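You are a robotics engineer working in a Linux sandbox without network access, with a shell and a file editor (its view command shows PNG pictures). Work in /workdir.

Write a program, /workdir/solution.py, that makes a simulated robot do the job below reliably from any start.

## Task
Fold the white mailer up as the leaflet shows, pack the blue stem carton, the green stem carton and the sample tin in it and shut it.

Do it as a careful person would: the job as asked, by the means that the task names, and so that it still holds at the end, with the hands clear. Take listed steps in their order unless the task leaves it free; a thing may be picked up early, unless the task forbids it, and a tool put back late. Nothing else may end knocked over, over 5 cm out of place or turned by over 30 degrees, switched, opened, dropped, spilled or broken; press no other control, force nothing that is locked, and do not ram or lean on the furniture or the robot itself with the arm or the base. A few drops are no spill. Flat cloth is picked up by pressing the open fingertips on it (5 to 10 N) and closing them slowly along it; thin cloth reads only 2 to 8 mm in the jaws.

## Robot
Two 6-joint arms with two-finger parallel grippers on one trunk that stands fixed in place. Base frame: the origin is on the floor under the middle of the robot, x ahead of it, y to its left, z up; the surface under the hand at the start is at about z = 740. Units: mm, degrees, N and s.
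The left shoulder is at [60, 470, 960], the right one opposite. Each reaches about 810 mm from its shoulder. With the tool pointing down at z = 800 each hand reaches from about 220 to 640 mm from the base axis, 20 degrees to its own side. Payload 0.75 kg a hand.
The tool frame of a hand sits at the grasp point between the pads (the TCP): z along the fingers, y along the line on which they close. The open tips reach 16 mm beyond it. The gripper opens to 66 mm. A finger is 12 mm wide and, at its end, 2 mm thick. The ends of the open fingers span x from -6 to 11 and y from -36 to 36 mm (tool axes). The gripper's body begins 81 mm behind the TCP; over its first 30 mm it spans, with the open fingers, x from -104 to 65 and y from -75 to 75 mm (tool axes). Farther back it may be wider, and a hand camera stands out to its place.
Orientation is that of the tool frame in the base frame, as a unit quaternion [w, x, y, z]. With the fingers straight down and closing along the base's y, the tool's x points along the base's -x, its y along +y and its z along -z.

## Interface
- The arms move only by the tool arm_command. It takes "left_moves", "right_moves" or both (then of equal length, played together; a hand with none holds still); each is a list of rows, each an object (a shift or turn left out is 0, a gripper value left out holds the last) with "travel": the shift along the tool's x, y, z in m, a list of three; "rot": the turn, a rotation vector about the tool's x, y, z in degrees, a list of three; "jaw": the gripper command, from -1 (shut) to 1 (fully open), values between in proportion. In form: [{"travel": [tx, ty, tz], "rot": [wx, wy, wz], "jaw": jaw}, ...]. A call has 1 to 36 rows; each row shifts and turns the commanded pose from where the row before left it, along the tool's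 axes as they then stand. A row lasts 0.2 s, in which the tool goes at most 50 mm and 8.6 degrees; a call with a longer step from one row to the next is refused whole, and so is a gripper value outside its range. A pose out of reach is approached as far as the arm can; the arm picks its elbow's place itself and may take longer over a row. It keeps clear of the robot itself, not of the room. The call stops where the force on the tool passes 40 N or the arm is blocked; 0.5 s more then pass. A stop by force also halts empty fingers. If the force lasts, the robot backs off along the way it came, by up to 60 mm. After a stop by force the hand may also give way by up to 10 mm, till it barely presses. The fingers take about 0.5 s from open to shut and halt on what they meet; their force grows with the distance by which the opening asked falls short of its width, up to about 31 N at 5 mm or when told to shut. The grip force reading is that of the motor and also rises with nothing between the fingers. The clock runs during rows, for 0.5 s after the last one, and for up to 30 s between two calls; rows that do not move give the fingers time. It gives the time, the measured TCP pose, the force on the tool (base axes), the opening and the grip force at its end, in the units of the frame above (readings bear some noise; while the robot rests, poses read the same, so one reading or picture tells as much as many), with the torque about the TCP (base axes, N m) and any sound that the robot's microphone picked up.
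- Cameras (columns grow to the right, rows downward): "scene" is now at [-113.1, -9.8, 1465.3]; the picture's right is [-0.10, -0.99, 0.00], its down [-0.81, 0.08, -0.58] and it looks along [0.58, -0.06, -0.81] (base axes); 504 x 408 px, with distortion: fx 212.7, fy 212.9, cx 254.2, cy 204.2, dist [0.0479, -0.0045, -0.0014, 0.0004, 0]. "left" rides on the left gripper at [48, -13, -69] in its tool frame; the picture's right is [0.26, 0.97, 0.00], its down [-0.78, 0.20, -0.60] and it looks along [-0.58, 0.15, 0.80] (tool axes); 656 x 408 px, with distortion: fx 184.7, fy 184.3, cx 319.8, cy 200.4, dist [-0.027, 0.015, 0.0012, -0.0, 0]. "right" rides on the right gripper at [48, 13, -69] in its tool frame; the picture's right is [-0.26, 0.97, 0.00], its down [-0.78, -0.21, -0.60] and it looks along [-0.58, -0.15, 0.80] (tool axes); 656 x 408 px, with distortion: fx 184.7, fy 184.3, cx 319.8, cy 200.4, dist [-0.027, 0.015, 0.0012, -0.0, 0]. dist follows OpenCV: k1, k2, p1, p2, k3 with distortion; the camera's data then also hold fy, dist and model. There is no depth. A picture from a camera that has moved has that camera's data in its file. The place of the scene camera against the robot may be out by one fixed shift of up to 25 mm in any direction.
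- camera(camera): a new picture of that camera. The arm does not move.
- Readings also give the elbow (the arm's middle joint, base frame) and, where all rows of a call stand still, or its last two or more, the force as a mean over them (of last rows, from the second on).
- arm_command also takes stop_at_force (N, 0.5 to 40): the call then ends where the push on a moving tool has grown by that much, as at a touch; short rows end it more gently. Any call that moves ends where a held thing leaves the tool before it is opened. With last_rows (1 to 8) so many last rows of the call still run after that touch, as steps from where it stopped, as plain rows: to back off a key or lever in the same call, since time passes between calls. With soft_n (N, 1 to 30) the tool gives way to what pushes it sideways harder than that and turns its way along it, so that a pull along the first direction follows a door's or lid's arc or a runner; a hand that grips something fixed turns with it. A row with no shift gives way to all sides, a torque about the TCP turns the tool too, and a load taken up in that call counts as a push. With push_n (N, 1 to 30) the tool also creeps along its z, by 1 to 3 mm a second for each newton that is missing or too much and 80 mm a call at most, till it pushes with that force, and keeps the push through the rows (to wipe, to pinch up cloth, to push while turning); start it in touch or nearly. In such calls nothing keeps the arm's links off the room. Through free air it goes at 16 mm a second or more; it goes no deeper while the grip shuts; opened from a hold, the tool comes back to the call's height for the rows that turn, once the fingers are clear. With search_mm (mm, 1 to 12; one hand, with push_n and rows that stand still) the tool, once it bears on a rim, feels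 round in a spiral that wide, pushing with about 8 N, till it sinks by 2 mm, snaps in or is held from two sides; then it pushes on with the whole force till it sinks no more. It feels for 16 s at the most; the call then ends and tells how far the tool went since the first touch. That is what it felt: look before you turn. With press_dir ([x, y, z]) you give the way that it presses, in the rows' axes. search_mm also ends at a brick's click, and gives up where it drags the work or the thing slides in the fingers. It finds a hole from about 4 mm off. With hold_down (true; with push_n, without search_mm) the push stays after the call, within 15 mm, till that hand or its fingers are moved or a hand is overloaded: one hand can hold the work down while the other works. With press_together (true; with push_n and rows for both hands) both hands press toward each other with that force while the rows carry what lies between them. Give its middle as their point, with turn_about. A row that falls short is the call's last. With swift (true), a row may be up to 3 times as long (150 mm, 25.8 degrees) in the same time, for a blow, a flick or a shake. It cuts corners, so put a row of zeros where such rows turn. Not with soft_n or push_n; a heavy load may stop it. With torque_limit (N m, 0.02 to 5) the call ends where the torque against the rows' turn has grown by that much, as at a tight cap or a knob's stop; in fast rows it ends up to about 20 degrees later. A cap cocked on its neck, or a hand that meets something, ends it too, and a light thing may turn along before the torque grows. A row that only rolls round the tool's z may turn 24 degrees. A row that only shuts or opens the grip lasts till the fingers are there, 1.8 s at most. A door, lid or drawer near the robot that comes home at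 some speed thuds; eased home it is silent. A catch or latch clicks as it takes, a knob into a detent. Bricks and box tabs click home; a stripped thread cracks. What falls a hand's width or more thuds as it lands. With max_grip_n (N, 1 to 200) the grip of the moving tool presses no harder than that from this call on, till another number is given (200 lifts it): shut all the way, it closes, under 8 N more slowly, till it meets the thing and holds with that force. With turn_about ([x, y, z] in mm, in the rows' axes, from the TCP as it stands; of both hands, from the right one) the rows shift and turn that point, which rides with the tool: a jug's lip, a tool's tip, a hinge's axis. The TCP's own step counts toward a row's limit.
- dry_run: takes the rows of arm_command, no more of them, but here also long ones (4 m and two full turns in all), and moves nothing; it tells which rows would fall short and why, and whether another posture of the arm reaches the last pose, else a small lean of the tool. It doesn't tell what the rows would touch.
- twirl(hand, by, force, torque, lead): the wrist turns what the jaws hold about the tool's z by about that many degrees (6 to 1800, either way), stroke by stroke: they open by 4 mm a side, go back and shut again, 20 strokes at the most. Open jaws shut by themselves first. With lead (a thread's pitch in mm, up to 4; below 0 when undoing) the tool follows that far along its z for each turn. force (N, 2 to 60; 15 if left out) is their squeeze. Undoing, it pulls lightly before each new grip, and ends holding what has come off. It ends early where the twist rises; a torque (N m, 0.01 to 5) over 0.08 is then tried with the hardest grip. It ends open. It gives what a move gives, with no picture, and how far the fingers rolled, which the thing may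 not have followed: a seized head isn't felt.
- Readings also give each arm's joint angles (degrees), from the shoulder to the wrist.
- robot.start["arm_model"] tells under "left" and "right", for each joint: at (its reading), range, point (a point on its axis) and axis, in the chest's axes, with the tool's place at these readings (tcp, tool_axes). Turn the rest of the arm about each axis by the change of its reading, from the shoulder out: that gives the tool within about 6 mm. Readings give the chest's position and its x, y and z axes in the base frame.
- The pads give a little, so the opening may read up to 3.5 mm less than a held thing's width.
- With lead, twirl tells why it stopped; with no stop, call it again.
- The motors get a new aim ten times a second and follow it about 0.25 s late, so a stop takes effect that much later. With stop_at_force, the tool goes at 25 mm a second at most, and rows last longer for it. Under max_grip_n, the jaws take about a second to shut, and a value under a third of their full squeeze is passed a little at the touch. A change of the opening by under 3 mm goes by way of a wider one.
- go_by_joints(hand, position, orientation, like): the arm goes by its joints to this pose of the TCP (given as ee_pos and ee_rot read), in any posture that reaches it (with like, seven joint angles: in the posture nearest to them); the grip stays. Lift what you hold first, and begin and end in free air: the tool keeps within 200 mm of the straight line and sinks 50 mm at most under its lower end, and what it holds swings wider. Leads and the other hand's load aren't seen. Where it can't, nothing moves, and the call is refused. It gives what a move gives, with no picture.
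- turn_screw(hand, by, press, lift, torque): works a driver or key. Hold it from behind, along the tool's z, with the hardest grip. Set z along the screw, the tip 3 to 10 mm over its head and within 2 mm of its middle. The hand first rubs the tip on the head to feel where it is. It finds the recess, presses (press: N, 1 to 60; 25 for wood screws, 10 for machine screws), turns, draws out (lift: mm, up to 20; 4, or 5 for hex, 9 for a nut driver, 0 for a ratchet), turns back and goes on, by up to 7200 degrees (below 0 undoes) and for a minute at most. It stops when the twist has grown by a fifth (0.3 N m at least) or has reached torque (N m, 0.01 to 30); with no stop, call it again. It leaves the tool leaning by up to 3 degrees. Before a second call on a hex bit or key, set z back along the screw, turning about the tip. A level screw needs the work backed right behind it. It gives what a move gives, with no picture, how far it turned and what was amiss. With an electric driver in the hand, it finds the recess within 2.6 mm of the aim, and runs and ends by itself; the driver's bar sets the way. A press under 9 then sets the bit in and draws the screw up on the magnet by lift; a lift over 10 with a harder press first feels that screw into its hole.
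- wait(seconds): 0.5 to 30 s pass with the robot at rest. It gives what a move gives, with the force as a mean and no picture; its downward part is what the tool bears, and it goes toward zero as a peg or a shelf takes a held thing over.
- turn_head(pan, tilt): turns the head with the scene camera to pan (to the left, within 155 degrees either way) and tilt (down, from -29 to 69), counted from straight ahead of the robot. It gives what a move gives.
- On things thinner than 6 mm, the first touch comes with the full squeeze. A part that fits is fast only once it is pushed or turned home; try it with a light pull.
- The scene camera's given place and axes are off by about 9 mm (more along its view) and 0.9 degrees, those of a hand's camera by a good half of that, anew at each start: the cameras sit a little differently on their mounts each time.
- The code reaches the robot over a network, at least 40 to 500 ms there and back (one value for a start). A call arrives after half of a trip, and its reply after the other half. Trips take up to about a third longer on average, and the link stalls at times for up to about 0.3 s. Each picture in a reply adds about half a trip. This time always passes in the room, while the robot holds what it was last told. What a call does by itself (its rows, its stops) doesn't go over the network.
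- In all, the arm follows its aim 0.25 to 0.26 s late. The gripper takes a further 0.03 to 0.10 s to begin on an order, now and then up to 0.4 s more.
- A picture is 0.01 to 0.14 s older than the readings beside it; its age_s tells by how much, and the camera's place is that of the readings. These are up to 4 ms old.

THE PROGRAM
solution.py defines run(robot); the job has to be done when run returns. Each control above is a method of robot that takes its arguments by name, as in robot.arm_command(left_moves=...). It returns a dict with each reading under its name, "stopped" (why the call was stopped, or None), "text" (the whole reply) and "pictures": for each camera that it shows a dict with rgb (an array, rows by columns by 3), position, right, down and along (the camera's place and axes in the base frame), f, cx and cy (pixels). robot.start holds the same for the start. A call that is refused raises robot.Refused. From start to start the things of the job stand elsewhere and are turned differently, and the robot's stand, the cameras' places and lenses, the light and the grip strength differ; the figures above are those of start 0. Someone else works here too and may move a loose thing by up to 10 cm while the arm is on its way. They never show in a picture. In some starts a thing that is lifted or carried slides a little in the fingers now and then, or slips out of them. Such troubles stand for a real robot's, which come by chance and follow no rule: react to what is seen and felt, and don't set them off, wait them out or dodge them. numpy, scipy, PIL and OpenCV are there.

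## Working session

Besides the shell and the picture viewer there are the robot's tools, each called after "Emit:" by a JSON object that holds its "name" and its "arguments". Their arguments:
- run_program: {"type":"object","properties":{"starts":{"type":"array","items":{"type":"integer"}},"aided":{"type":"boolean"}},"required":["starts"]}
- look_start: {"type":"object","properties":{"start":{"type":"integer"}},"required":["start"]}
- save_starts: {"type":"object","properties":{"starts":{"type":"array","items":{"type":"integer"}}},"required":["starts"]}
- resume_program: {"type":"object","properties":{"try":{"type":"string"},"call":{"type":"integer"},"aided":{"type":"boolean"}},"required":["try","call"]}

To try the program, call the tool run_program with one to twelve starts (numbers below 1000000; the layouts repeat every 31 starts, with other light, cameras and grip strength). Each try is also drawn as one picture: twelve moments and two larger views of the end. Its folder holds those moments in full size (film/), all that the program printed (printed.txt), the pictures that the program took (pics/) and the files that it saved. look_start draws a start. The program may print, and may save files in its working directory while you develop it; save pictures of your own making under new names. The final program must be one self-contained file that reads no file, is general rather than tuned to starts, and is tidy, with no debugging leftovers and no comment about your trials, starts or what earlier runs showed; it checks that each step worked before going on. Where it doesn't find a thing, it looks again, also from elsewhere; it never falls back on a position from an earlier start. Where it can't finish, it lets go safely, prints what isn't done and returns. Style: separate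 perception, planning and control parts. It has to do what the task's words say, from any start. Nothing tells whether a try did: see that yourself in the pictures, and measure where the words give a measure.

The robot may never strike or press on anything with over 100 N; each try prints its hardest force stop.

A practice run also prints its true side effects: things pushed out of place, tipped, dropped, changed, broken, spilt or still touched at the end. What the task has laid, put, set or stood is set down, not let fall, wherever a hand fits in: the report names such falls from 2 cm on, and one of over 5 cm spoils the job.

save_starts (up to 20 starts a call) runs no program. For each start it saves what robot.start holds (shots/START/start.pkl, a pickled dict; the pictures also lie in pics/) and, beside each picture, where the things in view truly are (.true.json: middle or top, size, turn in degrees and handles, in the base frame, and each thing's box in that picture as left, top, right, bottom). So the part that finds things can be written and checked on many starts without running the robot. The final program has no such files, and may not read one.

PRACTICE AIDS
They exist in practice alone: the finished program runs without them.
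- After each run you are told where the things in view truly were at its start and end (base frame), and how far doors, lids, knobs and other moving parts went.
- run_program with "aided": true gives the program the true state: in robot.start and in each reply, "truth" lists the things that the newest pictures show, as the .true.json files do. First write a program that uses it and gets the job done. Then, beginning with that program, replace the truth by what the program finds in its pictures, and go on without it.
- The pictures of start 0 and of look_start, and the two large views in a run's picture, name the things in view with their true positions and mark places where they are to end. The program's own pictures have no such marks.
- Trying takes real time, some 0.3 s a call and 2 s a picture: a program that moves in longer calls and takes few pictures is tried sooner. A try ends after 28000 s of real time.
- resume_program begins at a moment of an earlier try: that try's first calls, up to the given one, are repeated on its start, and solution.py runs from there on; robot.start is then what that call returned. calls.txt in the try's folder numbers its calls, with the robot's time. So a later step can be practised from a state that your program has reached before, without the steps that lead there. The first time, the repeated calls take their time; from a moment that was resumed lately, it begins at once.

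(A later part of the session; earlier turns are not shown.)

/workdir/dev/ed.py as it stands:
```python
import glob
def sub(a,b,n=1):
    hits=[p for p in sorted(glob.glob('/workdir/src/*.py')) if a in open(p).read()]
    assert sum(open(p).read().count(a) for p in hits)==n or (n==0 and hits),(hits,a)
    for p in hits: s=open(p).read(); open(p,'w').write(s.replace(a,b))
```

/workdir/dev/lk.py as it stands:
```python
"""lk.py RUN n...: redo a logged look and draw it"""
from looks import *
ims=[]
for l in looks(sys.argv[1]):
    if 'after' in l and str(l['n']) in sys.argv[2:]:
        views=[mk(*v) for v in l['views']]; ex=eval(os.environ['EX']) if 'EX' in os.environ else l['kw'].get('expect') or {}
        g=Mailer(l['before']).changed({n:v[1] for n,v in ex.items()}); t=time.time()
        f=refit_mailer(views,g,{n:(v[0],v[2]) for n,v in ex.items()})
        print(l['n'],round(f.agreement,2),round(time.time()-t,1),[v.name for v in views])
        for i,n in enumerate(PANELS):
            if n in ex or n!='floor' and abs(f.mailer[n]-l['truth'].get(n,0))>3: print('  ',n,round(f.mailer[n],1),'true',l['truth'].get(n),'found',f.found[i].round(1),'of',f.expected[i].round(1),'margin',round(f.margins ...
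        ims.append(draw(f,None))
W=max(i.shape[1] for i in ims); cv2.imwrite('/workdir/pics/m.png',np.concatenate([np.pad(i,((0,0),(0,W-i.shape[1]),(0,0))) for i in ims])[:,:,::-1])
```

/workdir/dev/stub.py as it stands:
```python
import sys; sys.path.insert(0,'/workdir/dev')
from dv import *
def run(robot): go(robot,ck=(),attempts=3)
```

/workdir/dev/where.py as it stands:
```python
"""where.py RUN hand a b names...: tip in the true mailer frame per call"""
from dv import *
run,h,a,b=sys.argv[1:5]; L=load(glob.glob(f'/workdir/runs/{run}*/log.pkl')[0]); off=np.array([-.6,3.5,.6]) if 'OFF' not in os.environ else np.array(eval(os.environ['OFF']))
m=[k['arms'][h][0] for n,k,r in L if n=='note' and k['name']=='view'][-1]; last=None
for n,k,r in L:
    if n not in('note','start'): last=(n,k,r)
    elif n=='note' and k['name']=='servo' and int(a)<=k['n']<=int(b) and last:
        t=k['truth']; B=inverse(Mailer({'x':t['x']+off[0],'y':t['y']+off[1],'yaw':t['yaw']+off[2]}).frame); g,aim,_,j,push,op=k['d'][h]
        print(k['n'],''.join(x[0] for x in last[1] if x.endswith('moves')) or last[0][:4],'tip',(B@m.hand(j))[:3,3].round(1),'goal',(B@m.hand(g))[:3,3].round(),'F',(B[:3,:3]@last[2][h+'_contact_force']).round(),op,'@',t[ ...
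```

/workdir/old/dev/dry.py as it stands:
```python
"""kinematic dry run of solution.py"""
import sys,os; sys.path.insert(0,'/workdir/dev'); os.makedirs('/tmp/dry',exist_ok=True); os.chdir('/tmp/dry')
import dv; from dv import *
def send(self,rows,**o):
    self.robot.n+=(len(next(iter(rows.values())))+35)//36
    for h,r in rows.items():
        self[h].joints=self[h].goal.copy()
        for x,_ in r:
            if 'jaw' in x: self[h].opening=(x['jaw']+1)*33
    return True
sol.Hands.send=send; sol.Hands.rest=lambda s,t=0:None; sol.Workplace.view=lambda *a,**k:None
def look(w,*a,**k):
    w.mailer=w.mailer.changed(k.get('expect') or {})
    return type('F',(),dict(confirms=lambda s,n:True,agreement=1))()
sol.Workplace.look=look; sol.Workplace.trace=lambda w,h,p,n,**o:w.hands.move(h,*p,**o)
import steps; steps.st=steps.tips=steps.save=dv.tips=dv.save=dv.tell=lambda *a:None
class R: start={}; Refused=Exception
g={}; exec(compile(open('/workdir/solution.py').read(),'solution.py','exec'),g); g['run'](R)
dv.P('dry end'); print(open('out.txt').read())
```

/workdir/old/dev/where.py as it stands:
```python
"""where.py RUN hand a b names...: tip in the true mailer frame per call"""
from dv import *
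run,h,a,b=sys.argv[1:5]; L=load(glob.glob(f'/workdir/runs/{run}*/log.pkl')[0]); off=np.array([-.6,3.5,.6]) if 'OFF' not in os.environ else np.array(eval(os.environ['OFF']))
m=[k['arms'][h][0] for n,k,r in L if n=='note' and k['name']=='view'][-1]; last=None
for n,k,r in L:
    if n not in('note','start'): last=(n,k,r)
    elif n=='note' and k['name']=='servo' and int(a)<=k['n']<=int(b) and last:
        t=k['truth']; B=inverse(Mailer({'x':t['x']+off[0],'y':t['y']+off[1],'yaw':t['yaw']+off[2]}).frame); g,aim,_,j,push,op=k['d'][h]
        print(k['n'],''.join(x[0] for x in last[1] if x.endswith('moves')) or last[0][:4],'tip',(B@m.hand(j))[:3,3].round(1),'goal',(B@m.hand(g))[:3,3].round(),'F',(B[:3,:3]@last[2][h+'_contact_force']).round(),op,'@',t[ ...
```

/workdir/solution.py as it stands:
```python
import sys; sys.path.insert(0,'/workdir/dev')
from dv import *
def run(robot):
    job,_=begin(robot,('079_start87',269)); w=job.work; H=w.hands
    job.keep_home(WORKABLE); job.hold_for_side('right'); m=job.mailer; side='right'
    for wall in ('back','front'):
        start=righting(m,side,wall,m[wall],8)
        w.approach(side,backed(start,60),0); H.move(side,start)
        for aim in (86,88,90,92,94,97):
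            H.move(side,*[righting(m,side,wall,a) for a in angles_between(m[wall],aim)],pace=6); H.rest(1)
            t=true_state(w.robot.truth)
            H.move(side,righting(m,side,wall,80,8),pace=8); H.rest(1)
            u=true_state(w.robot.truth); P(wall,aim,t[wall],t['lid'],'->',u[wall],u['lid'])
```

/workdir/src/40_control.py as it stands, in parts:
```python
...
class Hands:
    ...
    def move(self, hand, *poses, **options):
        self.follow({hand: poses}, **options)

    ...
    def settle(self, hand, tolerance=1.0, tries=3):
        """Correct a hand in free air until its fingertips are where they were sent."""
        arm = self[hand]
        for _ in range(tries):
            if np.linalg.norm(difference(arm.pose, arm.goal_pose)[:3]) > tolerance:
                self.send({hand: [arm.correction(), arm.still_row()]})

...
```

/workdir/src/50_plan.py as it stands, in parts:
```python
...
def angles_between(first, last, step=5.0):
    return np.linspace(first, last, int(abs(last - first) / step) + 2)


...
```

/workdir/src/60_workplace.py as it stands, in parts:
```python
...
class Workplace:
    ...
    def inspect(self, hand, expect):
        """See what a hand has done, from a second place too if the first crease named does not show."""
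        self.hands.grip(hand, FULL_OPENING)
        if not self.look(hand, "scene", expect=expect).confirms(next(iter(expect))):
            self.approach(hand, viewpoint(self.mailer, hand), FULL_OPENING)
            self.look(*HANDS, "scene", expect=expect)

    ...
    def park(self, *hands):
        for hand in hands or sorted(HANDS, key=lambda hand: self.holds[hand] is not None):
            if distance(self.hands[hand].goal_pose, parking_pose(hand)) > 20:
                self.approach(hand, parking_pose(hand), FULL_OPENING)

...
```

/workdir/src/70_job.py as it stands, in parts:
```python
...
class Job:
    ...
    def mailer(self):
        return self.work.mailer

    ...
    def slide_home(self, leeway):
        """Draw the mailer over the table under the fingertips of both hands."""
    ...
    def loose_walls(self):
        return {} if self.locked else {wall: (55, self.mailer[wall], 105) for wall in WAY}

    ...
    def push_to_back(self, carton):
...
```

```bash
cd /workdir/dev && EX="{'right outer':(30,55,95),'right inner':(0,60,105),'back':(55,93,105),'front':(55,90,105),'right wing':(-20,0,100)}" python3 lk.py 079_start87 360; EX="{'right outer':(-1,33,65),'back':(55,93,105),'front':(55,90,105),'right wing':(-20,0,100)}" python3 lk.py 079_start87 325; sed -n '/^def refit_mailer/,$p' ../src/30_vision.py | head -90
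```

```text
360 0.84 4.8 ['right', 'scene']
   front 90.9 true 90.0 found 38.5 of 47.2 margin 19.3
   back 80.3 true 80.8 found 2.0 of 3.0 margin 26.6
   right wing 70.0 true 70.4 found 15.8 of 21.7 margin 14.1
   right outer 53.4 true 54.8 found 5.2 of 7.1 margin 18.1
   right top 47.8 true 36.6 found 0.0 of 0.0 margin -1
   right inner 61.5 true 71.6 found 40.0 of 41.2 margin 7.4
325 0.89 4.9 ['right', 'scene', 'left']
   front 90.0 true 90.2 found 22.8 of 28.8 margin 26.2
   back 77.8 true 78.7 found 1.9 of 3.2 margin 27.7
   right wing 16.0 true 15.8 found 32.2 of 33.6 margin 5.8
   right outer 31.6 true 65.1 found 40.3 of 42.2 margin 42.6
def refit_mailer(views, guess, ranges):
    """Find the mailer again after it may have strayed; some creases may stand anywhere in a range."""
    def spreads(mailer):
        creases = {name: 3.0 if abs(mailer[name]) > 3 or name in ranges else 1.0 for name in CREASES}
        return {**creases, "x": 3.0, "y": 3.0, "yaw": 1.5}

    known = ~EDGES.panels_moved_by(ranges)
    placed = best_place(views, guess, known, np.linspace(-8, 8, 9), np.linspace(-5, 5, 9))
    mailer, margins = search_creases(Fit(views, placed, spreads(guess), (5, 3, 2), known), guess, ranges)
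    fit = Fit(views, mailer, spreads(mailer), (3, 3, 2, 2))
    fit.margins = margins
    return fit


def find_flat_blank(view):
    """Search the whole table for the outline of the flat blank."""
    cell, half = 4.0, 75
    xs, ys = np.arange(-100, 950, cell), np.arange(-800, 650, cell)
    grid = np.stack([*np.meshgrid(xs, ys), np.full((len(ys), len(xs)), TABLE_Z)], -1)
    slopes = (slopes_of(sample(view.shade, view.pixels(grid)), 1.5) * view.shows(grid)).astype(np.float32)
    beside = EDGES.points + 5 * EDGES.outward
    free = np.all([panel.outside_by(beside) > 0 for panel in PANELS.values()], 0)
    found = []
    for yaw in np.arange(-180, 180, 3.0):
        cells = np.round(EDGES.points[free] @ turn(UP * yaw).T / cell).astype(int) + half
        pattern = np.zeros((2, 2 * half + 1, 2 * half + 1), np.float32)
        pattern[:, cells[:, 1], cells[:, 0]] = -(EDGES.outward[free] @ turn(UP * yaw).T)[:, :2].T
        score = sum(cv2.matchTemplate(slope, part, cv2.TM_CCORR) for slope, part in zip(slopes, pattern))
        row, column = np.unravel_index(score.argmax(), score.shape)
        found.append((score.max() / np.hypot(*pattern).sum(), xs[column + half], ys[row + half], yaw))
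    _, x, y, yaw = max(found)
    return Fit([view], Mailer({"x": x, "y": y, "yaw": yaw}), {"x": 50, "y": 50, "yaw": 10}, (5, 4, 3, 2, 2))


def locate_camera(view, mailer):
    """Find where a hand's camera truly is from the flat blank that it sees."""
    seen = Contours(mailer.panel_frames(), view, view.camera)
    points, normals = seen.points, seen.normals
    slopes = view.slopes(2.5) * np.isinf(view.robot_depth)
    angles = np.arange(-2.5 * view.spread[3], 2.51 * view.spread[3], 1.25)

    def score(step):
        pixels = view.pixels(points[::2], nudged(view.camera, step))
        return -sum(sample(slope, pixels) @ normal for slope, normal in zip(slopes, normals[::2].T))

    view.camera = nudged(view.camera, max((np.r_[0, 0, 0, view.camera[:3, :3] @ lean]
                                           for lean in cuboid(angles, angles, (-6, -3, 0, 3, 6))), key=score))
    view.spread = np.repeat((20.0, 5.0), 3)
    return Fit([view], mailer, {}, (14, 10, 8, 6, 4, 3, 2, 2))


def locate_fingers(views, mount, opening):
    """Find a camera's place on its hand from the outline of the open fingertips."""
    near, far = np.array([4.85, 0, 0]), np.array([-4.85, 0, 0])
    edges = [(near, near + (7.2, 11.9, -30), (1, 1, 0.5)), (far, far + (-10.7, 2.8, -30), (-1, -1, 0)),
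             (near, far, (0, -1, 1))]
    samples = [((start + (end - start) * share + (0, opening / 2, 0)) * (1, side, 1),
                unit(end - start) * (1, side, 1), np.multiply(outward, (1, side, 1)))
               for start, end, outward in edges for side in (-1, 1) for share in np.linspace(0.15, 0.85, 10)]
    points, along, outward = map(np.array, zip(*samples))
    view = views[0].with_shade(np.percentile([other.shade for other in views], 80, axis=0))
    slopes = view.slopes(2.0)
    _, normals = view.across(points, along, -outward, mount)
    shifts = cuboid(*[np.arange(-15, 15.1, 1.0)] * 3)
    pixels = view.pixels(points - shifts[:, None], mount)
    scores = -sum(sample(slope, pixels) @ normal for slope, normal in zip(slopes, normals.T))
    step = np.r_[shifts[scores.argmax()], 0, 0, 0]
    prior = np.repeat((20.0, 1.0), 3) ** -2
    for reach in (4, 3, 2, 2):
        camera = nudged(mount, step)
        pixels, normals = view.across(points, along, -outward, camera)
        offsets, strength = find_steps(view, pixels, normals, reach)
        pull = pull_on_points(view, camera, points, normals)
        rows = -np.c_[pull, np.cross(points - camera[:3, 3], pull) * RAD]
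        weights = np.clip(strength / 0.05, 0, 1) / (1 + offsets ** 2) ** 2
        information = rows.T @ (rows * weights[:, None]) + np.diag(prior)
        step += np.linalg.solve(information, rows.T @ (weights * offsets) - prior * step)
    return nudged(mount, step), information


class Calibration:
    """Learns both arms' errors from where their cameras were found to be."""

    def __init__(self, models, mailer):
        self.models, self.mailer, self.first_guess = models, mailer, mailer
        self.sightings, self.mounts = [], {}

    @staticmethod
    def weight(information, floor):
        covariance = np.linalg.inv(information) + np.diag(np.repeat(floor, 3) ** 2)
```

```bash
cd /workdir/dev && python3 - <<'E'
from ed import sub
sub('''            self.hands.move(side, *[righting(mailer, side, wall, angle) for angle in angles_between(mailer[wall], 97)], pace=6)
''','''            self.hands.move(side, *[righting(mailer, side, wall, angle) for angle in angles_between(mailer[wall], UPRIGHT[wall])], pace=6)
''')
sub('''def righting(mailer''','''UPRIGHT = {"front": 95, "back": 89}  # a lid that leans forward has its wings in the way of the rising sides


def righting(mailer''')
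sub('''            work.inspect(side, {outer: (30, 55, 95), inner: (0, 60, 105), **self.loose_walls()})
''','''            work.inspect(side, {outer: (30, 55, 95), inner: (0, 60, 105), wing: (-20, self.mailer[wing], 100), **self.loose_walls()})
''')
sub('''        work, (outer, top, inner) = self.work, (f"{side} {part}" for part in ("outer", "top", "inner"))
''','''        work, (outer, top, inner, wing) = self.work, (f"{side} {part}" for part in ("outer", "top", "inner", "wing"))
''')
sub('''            self.slide_home(NEAR)
''','''            self.slide_home(NEAR)
            self.work.park()
''')
sub('''        hands.move("left", at(near, 10), at(far, 10), pace=4)
        hands.settle("left", 1.5, 1)
        hands.move("left", at(far - 6, 12), at(0, 100), pace=15)
''','''        hands.move("left", at(near, 7), pace=4)
        hands.move("left", at(far, 13), pace=3)
        hands.settle("left", 1.5, 1)
        hands.move("left", at(far - 6, 13), at(0, 100), pace=15)
''')
sub('''    def push_to_back(self, carton):
''','''    def push_to_back(self, carton):
        """The fingers rise as they push, which eases the carton so that it does not drag the mailer along."""
''')
E
cd /workdir; grep -v "far -" runs/079_start66/out.txt | sed -n '/left back ear/,/fetch/p' | cut -c1-150; cd dev; python3 where.py 079_start66 left 372 386 "left outer" "left top" "left inner" "left back ear" "left front ear" | cut -c1-150
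```

```text
# 314 fold the left back ear in t806 real991
321 look 0.92 @385,-10,-88.4 err -0,2,1 Lfe -20 Lbe -34
326 look 0.84 @384,-11,-88.4 err -1,1,1
341 look 0.51 @380,-11,-87.7 err -2,3,1 TILT 2 Lbe 87?(TRUE 91)
346 look 0.70 @382,-15,-88.1 err 0,-1,1 TILT 1 Lbe 93
# 346 fold the left front ear in t906 real1118
357 look 0.80 @380,-13,-88.0 err -0,2,0 TILT 1 Lfe 100
# 357 lock the left side wall t942 real1169
361 look 0.79 @380,-13,-87.8 err 0,2,0 TILT 1
373 look 0.91 @381,-14,-88.8 err 0,2,0 Louter 34
389 look 0.84 @380,-15,-88.6 err -1,1,0 Lfe 98?(TRUE 88) Louter 51 Ltop 47(TRUE 58) Linner 56(TRUE 45)
# 389 lock the left side wall t1038 real1308
  >> 399 heard: click, click
406 look 0.61 @380,-8,-89.3 err -2,8,-0 Louter 90?
412 look 0.85 @382,-14,-88.5 err 0,1,0 Louter 89
# 412 fetch the blue stem carton from behind the lid t1094 real1385
374 go_b tip [-159.4   -4.3  141.4] goal [-158.   -4.  142.] F [ 3.  3. -5.] 66.0 @ 381.0 -16.0 -89.0 0 69.5 0.7 0.9 90.7 97.8
375 l tip [-232.6  -17.3  107.8] goal [-231.  -17.  108.] F [ 5.  7. -7.] 66.0 @ 381.0 -16.0 -89.0 0 69.5 0.7 0.9 90.7 97.8
376 l tip [-231.6  -15.1   40.6] goal [-231.  -17.   38.] F [0. 2. 4.] 66.0 @ 381.0 -16.0 -89.0 0 34.1 0.7 0.9 90.7 97.8
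377 l tip [-112.5   -1.8  104. ] goal [-111.   -3.  103.] F [-11.  -9.   0.] 65.8 @ 381.0 -16.0 -89.0 0 90.2 4.8 4.3 90.6 97.8
378 l tip [-68.2  -4.6  31.1] goal [-71.  -5.  25.] F [-2. -2.  4.] 42.2 @ 381.0 -16.0 -89.0 0 90.3 98.9 34.0 90.6 94.7
379 l tip [-71.4  -4.8  26.7] goal [-71.  -5.  25.] F [-11.  -8.   4.] 36.5 @ 381.0 -16.0 -89.0 0 90.4 99.2 44.5 90.5 94.2
380 l tip [-72.7  -4.1  14.4] goal [-74.  -6.  10.] F [1. 0. 6.] 31.7 @ 381.0 -16.0 -89.0 0 90.4 99.2 56.2 90.3 93.3
381 l tip [-76.1  -4.8  14.9] goal [-83.  -6.  10.] F [-2. -2.  3.] 24.2 @ 381.0 -16.0 -89.0 0 89.1 94.3 68.0 89.4 89.4
382 l tip [-76.3  -4.7  14.8] goal [-83.  -6.  10.] F [-2. -2.  4.] 23.8 @ 381.0 -16.0 -89.0 0 89.1 92.9 69.9 89.4 89.4
383 l tip [-78.6  -4.6  15.6] goal [-83.  -6.  10.] F [-3. -1.  8.] 19.9 @ 381.0 -16.0 -89.0 0 89.0 83.0 84.1 89.4 89.4
384 l tip [-78.5  -4.5  15.7] goal [-83.  -6.  10.] F [0. 1. 1.] 42.5 @ 381.0 -16.0 -89.0 0 88.5 84.8 71.4 89.3 89.4
385 l tip [-76.7  -3.7  25.9] goal [-83.  -6.  20.] F [11.  6. -7.] 42.7 @ 381.0 -16.0 -89.0 0 87.9 80.8 68.3 89.3 89.3
386 l tip [-80.9  -6.  109.7] goal [-83.  -6. 108.] F [-2. -2. -7.] 42.2 @ 381.0 -16.0 -89.0 0 51.7 57.5 44.8 88.5 88.5
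```

```bash
cd /workdir && grep -H "Trouble\|STOP\|RECENTRE\|route short\|joint step" runs/079_*/out.txt | grep -v "held thing" | sed 's/runs.079_start//; s/.out.txt//' | cut -c1-130; for d in runs/079_*; do echo -n "${d##*start}: "; grep "^# " $d/out.txt | sed -E 's/^# [0-9]+ //; s/ t[0-9]+ real.*//' | uniq -d | tr '\n' ';'; echo; done
```

```text
59:  !! 415 left joint step [ 2.  2.  3. 25.  5. 26.] pitch 11
59:  RECENTRE 482 {x 392.6, y -19.1, yaw -85.2}
59:STOP 523 stopped in row 2 (left hand): the force on the tool passed its limit at 40 N (the readings are 
59:Trouble while trying to push the blue stem carton to the back: a hand met more force than it may
59:STOP 527 stopped in row 5 (left hand): the force on the tool passed its limit at 40 N (the readings are 
60:  RECENTRE 307 {x 389.9, y -6.3, yaw -85.7}
60:  !! 407 left joint step [ 2.  2.  3. 21.  5. 22.] pitch 12
61:  !! 418 left joint step [ 2.  2.  3. 27.  5. 28.] pitch 12
62:  RECENTRE 325 {x 391.5, y -7.5, yaw -85.8}
62:  !! 425 left joint step [ 2.  2.  3. 19.  5. 19.] pitch 15
63:  RECENTRE 333 {x 391.3, y -12.4, yaw -85.8}
63:  !! 432 left joint step [ 2.  2.  3. 23.  5. 24.] pitch 14
64:  RECENTRE 419 {x 392.7, y -15.8, yaw -85.9}
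64:  !! 451 left joint step [ 2.  2.  3. 21.  5. 22.] pitch 12
65:  !! 411 left joint step [ 2.  2.  3. 21.  5. 22.] pitch 15
66:  !! 423 left joint step [ 2.  2.  3. 24.  5. 25.] pitch 11
81:  !! 392 left joint step [ 2.  2.  3. 25.  5. 27.] pitch 11
82:  RECENTRE 311 {x 391.1, y -6.4, yaw -85.4}
82:STOP 392 stopped in row 6 (right hand): the force on the tool passed its limit at 40 N (the readings are
82:  !! 415 left joint step [ 2.  2.  3. 22.  5. 23.] pitch 16
87:  RECENTRE 269 {x 388.4, y -7.2, yaw -85.9}
87:STOP 402 stopped in row 5 (right hand): the force on the tool passed its limit at 40 N (the readings are
87:Trouble while trying to lock the right side wall: a hand met more force than it may
88:  !! 412 left joint step [ 2.  2.  3. 23.  5. 24.] pitch 14
59: push the blue stem carton to the back;
60: 
61: fold the right wing in;
62: push the blue stem carton to the back;
63: 
64: 
65: fold the right wing in;
66: lock the left side wall;
81: 
82: 
87: lock the right side wall;
88: 
```

```bash
cd /workdir; for n in 61 65; do grep -v "far -" runs/079_start$n/out.txt | sed -n '/crease the tuck/,$p' | cut -c1-130; done; for d in runs/079_*; do echo -n "${d##*start}: "; sed -n '/right wing in/,/lower the lid/p' $d/out.txt | grep -o "[LR]wing [0-9][0-9]?*\((TRUE [0-9]*)\)*" | tr '\n' ';'; echo; done
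```

```text
# 541 crease the tuck flap t1114 real1480
546 look 0.76 @392,-13,-87.2 err 6,-3,-0
567 look 0.76 @398,-14,-87.5 err 12,-2,-1 front 83?(TRUE 89) lid 5 tuck 69
# 567 fold the left wing in t1186 real1591
571 look 0.83 @393,-15,-86.0 err 7,-2,1 front 87 Lwing -5
582 look 0.86 @392,-15,-86.9 err 6,-2,0 lid -4 Lwing 85
# 582 fold the right wing in t1224 real1648
591 look 0.79 @393,-12,-88.0 err 5,-1,-0 Rwing -3
595 look 0.78 @393,-11,-88.0 err 5,-0,0
612 look 0.81 @393,-8,-87.9 err 6,-0,0 lid -4 Rwing 84
# 612 fold the right wing in t1287 real1709
616 look 0.78 @393,-9,-88.4 err 6,-1,-0 Rwing 84?
626 look 0.80 @392,-8,-87.8 err 5,0,0 lid -8 Rwing 88(TRUE 92)
# 626 lower the lid t1314 real1747
635 look 0.83 @394,-11,-87.7 err 6,-1,0 lid -4
652 look 0.66 @393,-9,-87.6 err 6,-1,0 lid 46? Ltop 82?(TRUE 95) Linner 97?(TRUE 85)
657 look 0.70 @392,-10,-88.3 err 5,-2,-0 lid 49 Ltop 81(TRUE 95) Linner 97?(TRUE 85) Rwing 87(TRUE 92)
# 657 tuck the flap in t1377 real1822
671 look 0.74 @393,-7,-88.2 err 6,1,-0 lid 88(TRUE 92) tuck 92?(TRUE 88) Lwing 85?(TRUE 88) Ltop 81(TRUE 95) Linner 97?(TRUE 85) R
# 671 press the lid home t1410 real1864
689 look 0.82 @392,-10,-88.1 err 6,-2,-0 lid 92 tuck 85 Lwing 85?(TRUE 89) Ltop 81(TRUE 95) Linner 97?(TRUE 85) Rwing 87?(TRUE 92)
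# 697 ALL DONE t1487 real1941
# 524 crease the tuck flap t1090 real1451
529 look 0.78 @393,-3,-89.7 err 3,-6,-1
553 look 0.56 @398,-6,-90.4 err 7,-5,-0 front 83(TRUE 88) lid 0? tuck 72? Lwing -0(TRUE -8)
558 look 0.73 @395,-7,-89.6 err 4,-6,0 front 87 lid -1 tuck 72?
# 558 fold the left wing in t1179 real1599
562 look 0.72 @394,-6,-90.2 err 3,-5,-0 Lwing -3
573 look 0.81 @394,-6,-90.0 err 3,-4,0 lid -1 Lwing 92
# 573 fold the right wing in t1214 real1646
582 look 0.82 @394,-4,-90.8 err 2,-4,-1 Rwing -1
586 look 0.69 @394,-4,-90.6 err 2,-4,-1
603 look 0.80 @394,-0,-91.0 err 2,-3,-1 lid -3 Rwing 83
# 603 fold the right wing in t1279 real1711
607 look 0.84 @394,0,-91.2 err 3,-3,-1 Rwing 83
617 look 0.83 @393,0,-91.1 err 2,-4,-1 lid -1 Rwing 91
# 617 lower the lid t1306 real1749
626 look 0.76 @396,-2,-90.6 err 3,-4,-1
643 look 0.90 @392,1,-90.3 err 2,-4,-0 lid 46 Ltop 82?(TRUE 95) Linner 98?(TRUE 85)
# 643 tuck the flap in t1360 real1808
657 look 0.76 @392,3,-90.5 err 3,-3,-0 lid 85?(TRUE 93) tuck 92?(TRUE 86) Ltop 82(TRUE 95) Linner 98?(TRUE 85)
# 657 press the lid home t1390 real1846
675 look 0.87 @391,2,-90.5 err 2,-4,-0 lid 92 tuck 85 Ltop 83(TRUE 95) Linner 98?(TRUE 84)
# 683 ALL DONE t1468 real1922
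59: 
60: Rwing 86;
61: Rwing 84;Rwing 84?;Rwing 88(TRUE 92);
62: Rwing 86;
63: Rwing 86;
64: Rwing 88?;Rwing 88;
65: Rwing 83;Rwing 83;Rwing 91;
66: Rwing 86;
81: Rwing 88?;Rwing 86;
82: Rwing 85(TRUE 88);
87: 
88: Rwing 88?;Rwing 87;
```

```bash
cd /workdir/dev && python3 - <<'E'
from ed import sub
sub("hands[side].opening < 20:","hands[side].opening < 27:")
E
cp stub.py ../solution.py; time python3 dry.py 3 2>&1 | tail -8 | cut -c1-150
```

```text
# 417 crease the tuck flap t0 real16
# 439 fold the left wing in t0 real17
# 451 fold the right wing in t0 real18
# 477 lower the lid t0 real19
# 497 tuck the flap in t0 real20
# 506 press the lid home t0 real21
# 526 ALL DONE t0 real23

real	0m23.256s
user	0m37.280s
sys	0m6.500s
```

Emit:
{"name": "run_program", "arguments": {"starts": [59,87,129,130,131,132,133,134,135,136,137,138], "aided": true}}

```text
start 59: the program ran to its end; ended at 1529 s after 677 calls; force stops 0; side effects: none; picture: runs/081_start59/film.png
truly, at the start (base frame, mm): white mailer middle [326.0, -109.0, 741.0], turned -77.0 degrees; blue stem carton middle [393.0, 150.0, 749.0], turned 10.0 degrees; white mailer inside top [330.0, -108.0, 743.0], turned -77.0 degrees; green stem carton middle [352.0, -420.0, 749.0], turned -23.0 degrees; sample tin middle [544.0, -374.0, 748.0], turned -86.0 degrees; white mailer left outer wall middle [300.0, 8.0, 741.0], turned to -0.0 degrees (shut 90.0, open 0.0); white mailer left wall top middle [292.0, 42.0, 741.0], turned to 0.0 degrees (shut 90.0, open 0.0); white mailer left inner wall middle [284.0, 75.0, 741.0], turned to 0.0 degrees (shut 90.0, open 0.0); white mailer left front ear middle [220.0, -21.0, 741.0], turned to -0.0 degrees (shut 90.0, open 0.0); white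 mailer left back ear middle [384.0, 15.0, 741.0], turned to 0.0 degrees (shut 90.0, open 0.0); white mailer front wall middle [243.0, -128.0, 741.0], turned to 0.0 degrees (shut 90.0, open 0.0); white mailer back wall middle [409.0, -91.0, 741.0], turned to -0.0 degrees (shut 90.0, open 0.0); white mailer left lid wing middle [469.0, 26.0, 741.0], turned to 0.0 degrees (shut 90.0, open 0.0); white mailer right inner wall middle [367.0, -294.0, 741.0], turned to 0.0 degrees (shut 90.0, open 0.0); white mailer right wall top middle [360.0, -260.0, 741.0], turned to 0.0 degrees (shut 90.0, open 0.0); white mailer right outer wall middle [352.0, -226.0, 741.0], turned to -0.0 degrees (shut 90.0, open 0.0)
truly, at the end (base frame, mm): white mailer middle [398.0, -15.0, 742.0], turned -91.0 degrees; white mailer inside top [402.0, -15.0, 743.0], turned -91.0 degrees; white mailer right wall top middle [397.0, -100.0, 805.0], turned to 81.3 degrees (shut 90.0, open 0.0); white mailer right outer wall middle [397.0, -104.0, 773.0], turned to 89.6 degrees (shut 90.0, open 0.0); white mailer left wall top middle [400.0, 70.0, 804.0], turned to 95.0 degrees (shut 90.0, open 0.0); white mailer right inner wall middle [397.0, -97.0, 775.0], turned to 97.9 degrees (shut 90.0, open 0.0); white mailer right lid wing middle [398.0, -91.0, 779.0], turned to 93.2 degrees (shut 90.0, open 0.0); white mailer left outer wall middle [400.0, 73.0, 773.0], turned to 89.6 degrees (shut 90.0, open 0.0); white mailer left lid wing middle [401.0, 62.0, 779.0], turned to 88.8 degrees (shut 90.0, open 0.0); white mailer lid middle [399.0, -15.0, 802.0], turned to 91.1 degrees (shut 90.0, open 0.0); white mailer front wall middle [344.0, -14.0, 773.0], turned to 88.8 degrees (shut 90.0, open 0.0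)
truly, parts that move: white mailer left outer wall turns from 90 (shut) to 0 (open) degrees: -0 at the start, -0.2 to 90.4 on the way, 89.6 at the end; white mailer left wall top turns from 90 (shut) to 0 (open) degrees: 0 at the start, -0.1 to 98.8 on the way, 95 at the end; white mailer left inner wall turns from 90 (shut) to 0 (open) degrees: 0 at the start, 0 to 108.7 on the way, 84.5 at the end; white mailer left front ear turns from 90 (shut) to 0 (open) degrees: -0 at the start, -36.2 to 166.1 on the way, 89.5 at the end; white mailer left back ear turns from 90 (shut) to 0 (open) degrees: 0 at the start, -69.4 to 147.4 on the way, 89.4 at the end; white mailer front wall turns from 90 (shut) to 0 (open) degrees: 0 at the start, 0 to 150.7 on the way, 88.8 at the end; white mailer back wall turns from 90 (shut) to 0 (open) degrees: -0 at the start, -0 to 159.9 on the way, 91.2 at the end; white mailer left lid wing turns from 90 (shut) to 0 (open) degrees: 0 at the start, -16.8 to 151.1 on the way, 88.8 at the end

start 87: the program ran to its end; ended at 1846 s after 689 calls; force stops 0; side effects: none; picture: runs/081_start87/film.png
truly, at the start (base frame, mm): white mailer middle [342.0, -164.0, 741.0], turned -62.0 degrees; blue stem carton middle [423.0, 106.0, 749.0], turned 28.0 degrees; white mailer inside top [345.0, -162.0, 743.0], turned -62.0 degrees; green stem carton middle [316.0, -405.0, 749.0], turned 17.0 degrees; sample tin middle [541.0, -327.0, 748.0], turned -107.0 degrees; white mailer left inner wall middle [254.0, 3.0, 741.0], turned to 0.0 degrees (shut 90.0, open 0.0); white mailer left wall top middle [270.0, -27.0, 741.0], turned to 0.0 degrees (shut 90.0, open 0.0); white mailer left outer wall middle [286.0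, -58.0, 741.0], turned to -0.0 degrees (shut 90.0, open 0.0); white mailer left back ear middle [366.0, -29.0, 741.0], turned to 0.0 degrees (shut 90.0, open 0.0); white mailer left front ear middle [217.0, -107.0, 741.0], turned to -0.0 degrees (shut 90.0, open 0.0); white mailer right inner wall middle [430.0, -331.0, 741.0], turned to 0.0 degrees (shut 90.0, open 0.0); white mailer left lid wing middle [445.0, 4.0, 741.0], turned to 0.0 degrees (shut 90.0, open 0.0); white mailer right wall top middle [414.0, -301.0, 741.0], turned to 0.0 degrees (shut 90.0, open 0.0); white mailer right outer wall middle [398.0, -270.0, 741.0], turned to -0.0 degrees (shut 90.0, open 0.0); white mailer right front ear middle [318.0, -299.0, 741.0], turned to -0.0 degrees (shut 90.0, open 0.0); white mailer back wall middle [418.0, -124.0, 741.0], turned to -0.0 degrees (shut 90.0, open 0.0)
truly, at the end (base frame, mm): white mailer middle [389.0, -15.0, 741.0], turned -89.0 degrees; white mailer inside top [393.0, -15.0, 743.0], turned -89.0 degrees; white mailer right wall top middle [390.0, -100.0, 805.0], turned to 83.5 degrees (shut 90.0, open 0.0); white mailer right outer wall middle [390.0, -103.0, 773.0], turned to 89.6 degrees (shut 90.0, open 0.0); white mailer right inner wall middle [390.0, -96.0, 774.0], turned to 95.8 degrees (shut 90.0, open 0.0); white mailer right lid wing middle [392.0, -92.0, 779.0], turned to 89.1 degrees (shut 90.0, open 0.0); white mailer left wall top middle [387.0, 70.0, 804.0], turned to 93.4 degrees (shut 90.0, open 0.0); white mailer left outer wall middle [387.0, 74.0, 773.0], turned to 89.6 degrees (shut 90.0, open 0.0); white mailer left lid wing middle [389.0, 63.0, 779.0], turned to 88.4 degrees (shut 90.0, open 0.0); white mailer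 lid middle [390.0, -15.0, 802.0], turned to 91.8 degrees (shut 90.0, open 0.0); white mailer front wall middle [335.0, -16.0, 773.0], turned to 89.8 degrees (shut 90.0, open 0.0); white mailer tuck flap middle [338.0, -16.0, 772.0], turned to 87.8 degrees (shut 90.0, open 0.0)
truly, parts that move: white mailer left inner wall turns from 90 (shut) to 0 (open) degrees: 0 at the start, 0 to 107.5 on the way, 86.6 at the end; white mailer left wall top turns from 90 (shut) to 0 (open) degrees: 0 at the start, -0.2 to 99.2 on the way, 93.4 at the end; white mailer left outer wall turns from 90 (shut) to 0 (open) degrees: -0 at the start, -0.8 to 90.4 on the way, 89.6 at the end; white mailer left back ear turns from 90 (shut) to 0 (open) degrees: 0 at the start, -69.3 to 152.8 on the way, 89.5 at the end; white mailer left front ear turns from 90 (shut) to 0 (open) degrees: -0 at the start, -50.8 to 172 on the way, 89.5 at the end; white mailer right inner wall turns from 90 (shut) to 0 (open) degrees: 0 at the start, -0.2 to 105.9 on the way, 95.8 at the end; white mailer left lid wing turns from 90 (shut) to 0 (open) degrees: 0 at the start, -17.6 to 151.4 on the way, 88.4 at the end; white mailer right wall top turns from 90 (shut) to 0 (open) degrees: 0 at the start, 0 to 99.4 on the way, 83.5 at the end

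start 129: the program ran to its end; ended at 1691 s after 744 calls; force stops 0; side effects: none; picture: runs/081_start129/film.png
truly, at the start (base frame, mm): white mailer middle [329.0, -128.0, 741.0], turned -75.0 degrees; blue stem carton middle [299.0, 137.0, 749.0], turned 9.0 degrees; white mailer inside top [332.0, -127.0, 743.0], turned -75.0 degrees; green stem carton middle [466.0, -429.0, 749.0], turned -2.0 degrees; sample tin middle [522.0, -264.0, 748.0], turned -117.0 degrees; white mailer right inner wall middle [378.0, -311.0, 741.0], turned to 0.0 degrees (shut 90.0, open 0.0); white mailer right wall top middle [369.0, -278.0, 741.0], turned to 0.0 degrees (shut 90.0, open 0.0); white mailer right outer wall middle [360.0, -244.0, 741.0], turned to -0.0 degrees (shut 90.0, open 0.0); white mailer left back ear middle [381.0, -1.0, 741.0], turned to 0.0 degrees (shut 90.0, open 0.0); white mailer right front ear middle [276.0, -255.0, 741.0], turned to -0.0 degrees (shut 90.0, open 0.0); white mailer left outer wall middle [297.0, -12.0, 741.0], turned to -0.0 degrees (shut 90.0, open 0.0); white mailer left wall top middle [288.0, 21.0, 741.0], turned to 0.0 degrees (shut 90.0, open 0.0); white mailer right back ear middle [438.0, -211.0, 741.0], turned to 0.0 degrees (shut 90.0, open 0.0); white mailer left inner wall middle [279.0, 54.0, 741.0], turned to 0.0 degrees (shut 90.0, open 0.0); white mailer left lid wing middle [466.0, 13.0, 741.0], turned to 0.0 degrees (shut 90.0, open 0.0); white mailer back wall middle [411.0, -106.0, 741.0], turned to -0.0 degrees (shut 90.0, open 0.0)
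truly, at the end (base frame, mm): white mailer middle [385.0, -12.0, 741.0], turned -92.0 degrees; white mailer inside top [389.0, -12.0, 743.0], turned -92.0 degrees; white mailer right wall top middle [382.0, -97.0, 805.0], turned to 81.5 degrees (shut 90.0, open 0.0); white mailer right outer wall middle [382.0, -100.0, 773.0], turned to 89.6 degrees (shut 90.0, open 0.0); white mailer left wall top middle [388.0, 73.0, 804.0], turned to 92.3 degrees (shut 90.0, open 0.0); white mailer right inner wall middle [382.0, -93.0, 775.0], turned to 97.8 degrees (shut 90.0, open 0.0); white mailer right lid wing middle [384.0, -88.0, 779.0], turned to 92.9 degrees (shut 90.0, open 0.0); white mailer left outer wall middle [388.0, 77.0, 773.0], turned to 89.6 degrees (shut 90.0, open 0.0); white mailer left inner wall middle [388.0, 70.0, 773.0], turned to 88.1 degrees (shut 90.0, open 0.0); white mailer left lid wing middle [389.0, 66.0, 779.0], turned to 87.9 degrees (shut 90.0, open 0.0); white mailer lid middle [386.0, -12.0, 802.0], turned to 91.6 degrees (shut 90.0, open 0.0)
truly, parts that move: white mailer right inner wall turns from 90 (shut) to 0 (open) degrees: 0 at the start, -0.1 to 108.9 on the way, 97.8 at the end; white mailer right wall top turns from 90 (shut) to 0 (open) degrees: 0 at the start, 0 to 99.5 on the way, 81.5 at the end; white mailer right outer wall turns from 90 (shut) to 0 (open) degrees: -0 at the start, -0.5 to 90.4 on the way, 89.6 at the end; white mailer left back ear turns from 90 (shut) to 0 (open) degrees: 0 at the start, -64.9 to 154.3 on the way, 89.5 at the end; white mailer right front ear turns from 90 (shut) to 0 (open) degrees: -0 at the start, -51 to 153.4 on the way, 89.5 at the end; white mailer left outer wall turns from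 90 (shut) to 0 (open) degrees: -0 at the start, -0.3 to 90.4 on the way, 89.6 at the end; white mailer left wall top turns from 90 (shut) to 0 (open) degrees: 0 at the start, -0.1 to 99 on the way, 92.3 at the end; white mailer right back ear turns from 90 (shut) to 0 (open) degrees: 0 at the start, -64.9 to 145.6 on the way, 89.4 at the end

start 130: the program ran to its end; ended at 1520 s after 729 calls; force stops 0; side effects: none; picture: runs/081_start130/film.png
truly, at the start (base frame, mm): white mailer middle [345.0, -142.0, 741.0], turned -120.0 degrees; blue stem carton middle [297.0, 92.0, 749.0], turned -9.0 degrees; white mailer inside top [349.0, -144.0, 743.0], turned -120.0 degrees; green stem carton middle [370.0, -379.0, 749.0], turned 35.0 degrees; sample tin middle [527.0, -376.0, 748.0], turned -98.0 degrees; white mailer left front ear middle [327.0, -6.0, 741.0], turned to -0.0 degrees (shut 90.0, open 0.0); white mailer front wall middle [271.0, -100.0, 741.0], turned to 0.0 degrees (shut 90.0, open 0.0); white mailer left outer wall middle [405.0, -38.0, 741.0], turned to -0.0 degrees (shut 90.0, open 0.0); white mailer left wall top middle [423.0, -8.0, 741.0], turned to 0.0 degrees (shut 90.0, open 0.0); white mailer left inner wall middle [440.0, 21.0, 741.0], turned to 0.0 degrees (shut 90.0, open 0.0); white mailer right front ear middle [218.0, -194.0, 741.0], turned to -0.0 degrees (shut 90.0, open 0.0); white mailer left back ear middle [472.0, -90.0, 741.0], turned to 0.0 degrees (shut 90.0, open 0.0); white mailer back wall middle [419.0, -185.0, 741.0], turned to -0.0 degrees (shut 90.0, open 0.0); white mailer right lid wing middle [442.0, -314.0, 741.0], turned to 0.0 degrees (shut 90.0, open 0.0); white mailer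 right inner wall middle [250.0, -306.0, 741.0], turned to 0.0 degrees (shut 90.0, open 0.0); white mailer right back ear middle [363.0, -279.0, 741.0], turned to 0.0 degrees (shut 90.0, open 0.0)
truly, at the end (base frame, mm): white mailer middle [389.0, -18.0, 742.0], turned -90.0 degrees; white mailer inside top [393.0, -18.0, 743.0], turned -90.0 degrees; white mailer right wall top middle [389.0, -104.0, 804.0], turned to 90.7 degrees (shut 90.0, open 0.0); white mailer right outer wall middle [389.0, -107.0, 773.0], turned to 89.6 degrees (shut 90.0, open 0.0); white mailer right inner wall middle [389.0, -100.0, 773.0], turned to 88.6 degrees (shut 90.0, open 0.0); white mailer right lid wing middle [390.0, -95.0, 779.0], turned to 91.9 degrees (shut 90.0, open 0.0); white mailer left wall top middle [390.0, 67.0, 804.0], turned to 95.0 degrees (shut 90.0, open 0.0); white mailer left outer wall middle [390.0, 70.0, 773.0], turned to 89.6 degrees (shut 90.0, open 0.0); white mailer left inner wall middle [390.0, 63.0, 773.0], turned to 84.7 degrees (shut 90.0, open 0.0); white mailer left lid wing middle [391.0, 59.0, 779.0], turned to 88.7 degrees (shut 90.0, open 0.0); white mailer lid middle [390.0, -18.0, 802.0], turned to 91.5 degrees (shut 90.0, open 0.0); white mailer front wall middle [335.0, -18.0, 773.0], turned to 89.5 degrees (shut 90.0, open 0.0); white mailer tuck flap middle [338.0, -18.0, 772.0], turned to 88.1 degrees (shut 90.0, open 0.0)
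truly, parts that move: white mailer left front ear turns from 90 (shut) to 0 (open) degrees: -0 at the start, -56.8 to 172 on the way, 89.5 at the end; white mailer front wall turns from 90 (shut) to 0 (open) degrees: 0 at the start, 0 to 156.5 on the way, 89.5 at the end; white mailer left outer wall turns from 90 (shut) to 0 (open) degrees: -0 at the start, -0.4 to 90.4 on the way, 89.6 at the end; white mailer left wall top turns from 90 (shut) to 0 (open) degrees: 0 at the start, -0.1 to 99 on the way, 95 at the end; white mailer left inner wall turns from 90 (shut) to 0 (open) degrees: 0 at the start, -0.1 to 109.2 on the way, 84.7 at the end; white mailer right front ear turns from 90 (shut) to 0 (open) degrees: -0 at the start, -56.8 to 154.6 on the way, 89.5 at the end; white mailer left back ear turns from 90 (shut) to 0 (open) degrees: 0 at the start, -69.4 to 151.3 on the way, 89.5 at the end; white mailer back wall turns from 90 (shut) to 0 (open) degrees: -0 at the start, -0 to 160 on the way, 90.9 at the end

start 131: the program ran to its end; ended at 1563 s after 705 calls; force stops 0; side effects: none; picture: runs/081_start131/film.png
truly, at the start (base frame, mm): white mailer middle [378.0, -164.0, 741.0], turned -84.0 degrees; blue stem carton middle [390.0, 145.0, 749.0], turned 8.0 degrees; white mailer inside top [382.0, -164.0, 743.0], turned -84.0 degrees; green stem carton middle [300.0, -434.0, 749.0], turned 37.0 degrees; sample tin middle [612.0, -297.0, 748.0], turned -123.0 degrees; white mailer left front ear middle [283.0, -65.0, 741.0], turned to -0.0 degrees (shut 90.0, open 0.0); white mailer left wall top middle [361.0, -10.0, 741.0], turned to 0.0 degrees (shut 90.0, open 0.0); white mailer left outer wall middle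 [365.0, -45.0, 741.0], turned to -0.0 degrees (shut 90.0, open 0.0); white mailer left inner wall middle [357.0, 24.0, 741.0], turned to 0.0 degrees (shut 90.0, open 0.0); white mailer right front ear middle [307.0, -282.0, 741.0], turned to -0.0 degrees (shut 90.0, open 0.0); white mailer right inner wall middle [399.0, -352.0, 741.0], turned to 0.0 degrees (shut 90.0, open 0.0); white mailer front wall middle [294.0, -174.0, 741.0], turned to 0.0 degrees (shut 90.0, open 0.0); white mailer right wall top middle [396.0, -318.0, 741.0], turned to 0.0 degrees (shut 90.0, open 0.0); white mailer left back ear middle [450.0, -47.0, 741.0], turned to 0.0 degrees (shut 90.0, open 0.0); white mailer right outer wall middle [392.0, -283.0, 741.0], turned to -0.0 degrees (shut 90.0, open 0.0); white mailer back wall middle [463.0, -155.0, 741.0], turned to -0.0 degrees (shut 90.0, open 0.0)
truly, at the end (base frame, mm): white mailer middle [390.0, -7.0, 742.0], turned -90.0 degrees; white mailer inside top [394.0, -7.0, 743.0], turned -90.0 degrees; white mailer right wall top middle [391.0, -93.0, 805.0], turned to 82.6 degrees (shut 90.0, open 0.0); white mailer right outer wall middle [391.0, -96.0, 773.0], turned to 89.6 degrees (shut 90.0, open 0.0); white mailer right inner wall middle [391.0, -89.0, 774.0], turned to 96.7 degrees (shut 90.0, open 0.0); white mailer left wall top middle [390.0, 78.0, 804.0], turned to 94.9 degrees (shut 90.0, open 0.0); white mailer right lid wing middle [392.0, -85.0, 779.0], turned to 89.1 degrees (shut 90.0, open 0.0); white mailer left outer wall middle [390.0, 81.0, 773.0], turned to 89.6 degrees (shut 90.0, open 0.0); white mailer left inner wall middle [390.0, 74.0, 773.0], turned to 85.2 degrees (shut 90.0, open 0.0); white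 mailer left lid wing middle [391.0, 70.0, 779.0], turned to 88.2 degrees (shut 90.0, open 0.0); white mailer lid middle [391.0, -7.0, 802.0], turned to 91.2 degrees (shut 90.0, open 0.0); white mailer front wall middle [336.0, -8.0, 773.0], turned to 89.1 degrees (shut 90.0, open 0.0); white mailer tuck flap middle [339.0, -8.0, 772.0], turned to 88.4 degrees (shut 90.0, open 0.0)
truly, parts that move: white mailer left front ear turns from 90 (shut) to 0 (open) degrees: -0 at the start, -42.7 to 166.9 on the way, 89.5 at the end; white mailer left wall top turns from 90 (shut) to 0 (open) degrees: 0 at the start, -0.2 to 98.9 on the way, 94.9 at the end; white mailer left outer wall turns from 90 (shut) to 0 (open) degrees: -0 at the start, -2.7 to 90.4 on the way, 89.6 at the end; white mailer left inner wall turns from 90 (shut) to 0 (open) degrees: 0 at the start, -0.1 to 109.9 on the way, 85.2 at the end; white mailer right front ear turns from 90 (shut) to 0 (open) degrees: -0 at the start, -42.7 to 155.2 on the way, 89.5 at the end; white mailer right inner wall turns from 90 (shut) to 0 (open) degrees: 0 at the start, -0.2 to 108.8 on the way, 96.7 at the end; white mailer front wall turns from 90 (shut) to 0 (open) degrees: 0 at the start, 0 to 152.5 on the way, 89.1 at the end; white mailer right wall top turns from 90 (shut) to 0 (open) degrees: 0 at the start, 0 to 98.8 on the way, 82.6 at the end

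start 132: the program ran to its end; ended at 1556 s after 705 calls; force stops 0; side effects: none; picture: runs/081_start132/film.png
truly, at the start (base frame, mm): white mailer middle [340.0, -95.0, 741.0], turned -98.0 degrees; blue stem carton middle [369.0, 170.0, 749.0], turned 7.0 degrees; white mailer inside top [344.0, -95.0, 743.0], turned -98.0 degrees; green stem carton middle [343.0, -399.0, 749.0], turned 9.0 degrees; sample tin middle [440.0, -378.0, 748.0], turned -60.0 degrees; white mailer left front ear middle [272.0, 25.0, 741.0], turned to -0.0 degrees (shut 90.0, open 0.0); white mailer front wall middle [255.0, -83.0, 741.0], turned to 0.0 degrees (shut 90.0, open 0.0); white mailer left outer wall middle [357.0, 24.0, 741.0], turned to -0.0 degrees (shut 90.0, open 0.0); white mailer left wall top middle [362.0, 59.0, 741.0], turned to 0.0 degrees (shut 90.0, open 0.0); white mailer left inner wall middle [367.0, 93.0, 741.0], turned to 0.0 degrees (shut 90.0, open 0.0); white mailer left back ear middle [438.0, 1.0, 741.0], turned to 0.0 degrees (shut 90.0, open 0.0); white mailer back wall middle [425.0, -107.0, 741.0], turned to -0.0 degrees (shut 90.0, open 0.0); white mailer right front ear middle [241.0, -190.0, 741.0], turned to -0.0 degrees (shut 90.0, open 0.0); white mailer right inner wall middle [313.0, -282.0, 741.0], turned to 0.0 degrees (shut 90.0, open 0.0); white mailer right wall top middle [318.0, -248.0, 741.0], turned to 0.0 degrees (shut 90.0, open 0.0); white mailer right outer wall middle [323.0, -213.0, 741.0], turned to -0.0 degrees (shut 90.0, open 0.0)
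truly, at the end (base frame, mm): white mailer middle [383.0, -6.0, 742.0], turned -91.0 degrees; white mailer inside top [387.0, -6.0, 743.0], turned -91.0 degrees; white mailer right wall top middle [381.0, -91.0, 805.0], turned to 83.7 degrees (shut 90.0, open 0.0); white mailer left wall top middle [385.0, 79.0, 804.0], turned to 95.0 degrees (shut 90.0, open 0.0); white mailer right outer wall middle [381.0, -94.0, 773.0], turned to 89.6 degrees (shut 90.0, open 0.0); white mailer right inner wall middle [381.0, -87.0, 774.0], turned to 95.7 degrees (shut 90.0, open 0.0); white mailer right lid wing middle [382.0, -83.0, 779.0], turned to 89.1 degrees (shut 90.0, open 0.0); white mailer left outer wall middle [385.0, 83.0, 773.0], turned to 89.6 degrees (shut 90.0, open 0.0); white mailer left inner wall middle [385.0, 76.0, 773.0], turned to 84.5 degrees (shut 90.0, open 0.0); white mailer left lid wing middle [386.0, 72.0, 779.0], turned to 88.9 degrees (shut 90.0, open 0.0); white mailer lid middle [383.0, -6.0, 802.0], turned to 91.2 degrees (shut 90.0, open 0.0)
truly, parts that move: white mailer left front ear turns from 90 (shut) to 0 (open) degrees: -0 at the start, -41.8 to 166.4 on the way, 89.5 at the end; white mailer front wall turns from 90 (shut) to 0 (open) degrees: 0 at the start, 0 to 152.2 on the way, 89.2 at the end; white mailer left outer wall turns from 90 (shut) to 0 (open) degrees: -0 at the start, -0.9 to 90.4 on the way, 89.6 at the end; white mailer left wall top turns from 90 (shut) to 0 (open) degrees: 0 at the start, -0.1 to 99 on the way, 95 at the end; white mailer left inner wall turns from 90 (shut) to 0 (open) degrees: 0 at the start, 0 to 108.1 on the way, 84.5 at the end; white mailer left back ear turns from 90 (shut) to 0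 (open) degrees: 0 at the start, -69.3 to 151.7 on the way, 89.5 at the end; white mailer back wall turns from 90 (shut) to 0 (open) degrees: -0 at the start, -0 to 160.1 on the way, 91.2 at the end; white mailer right front ear turns from 90 (shut) to 0 (open) degrees: -0 at the start, -41.7 to 152.3 on the way, 89.5 at the end

start 133: the program ran to its end; ended at 1550 s after 730 calls; force stops 0; side effects: none; picture: runs/081_start133/film.png
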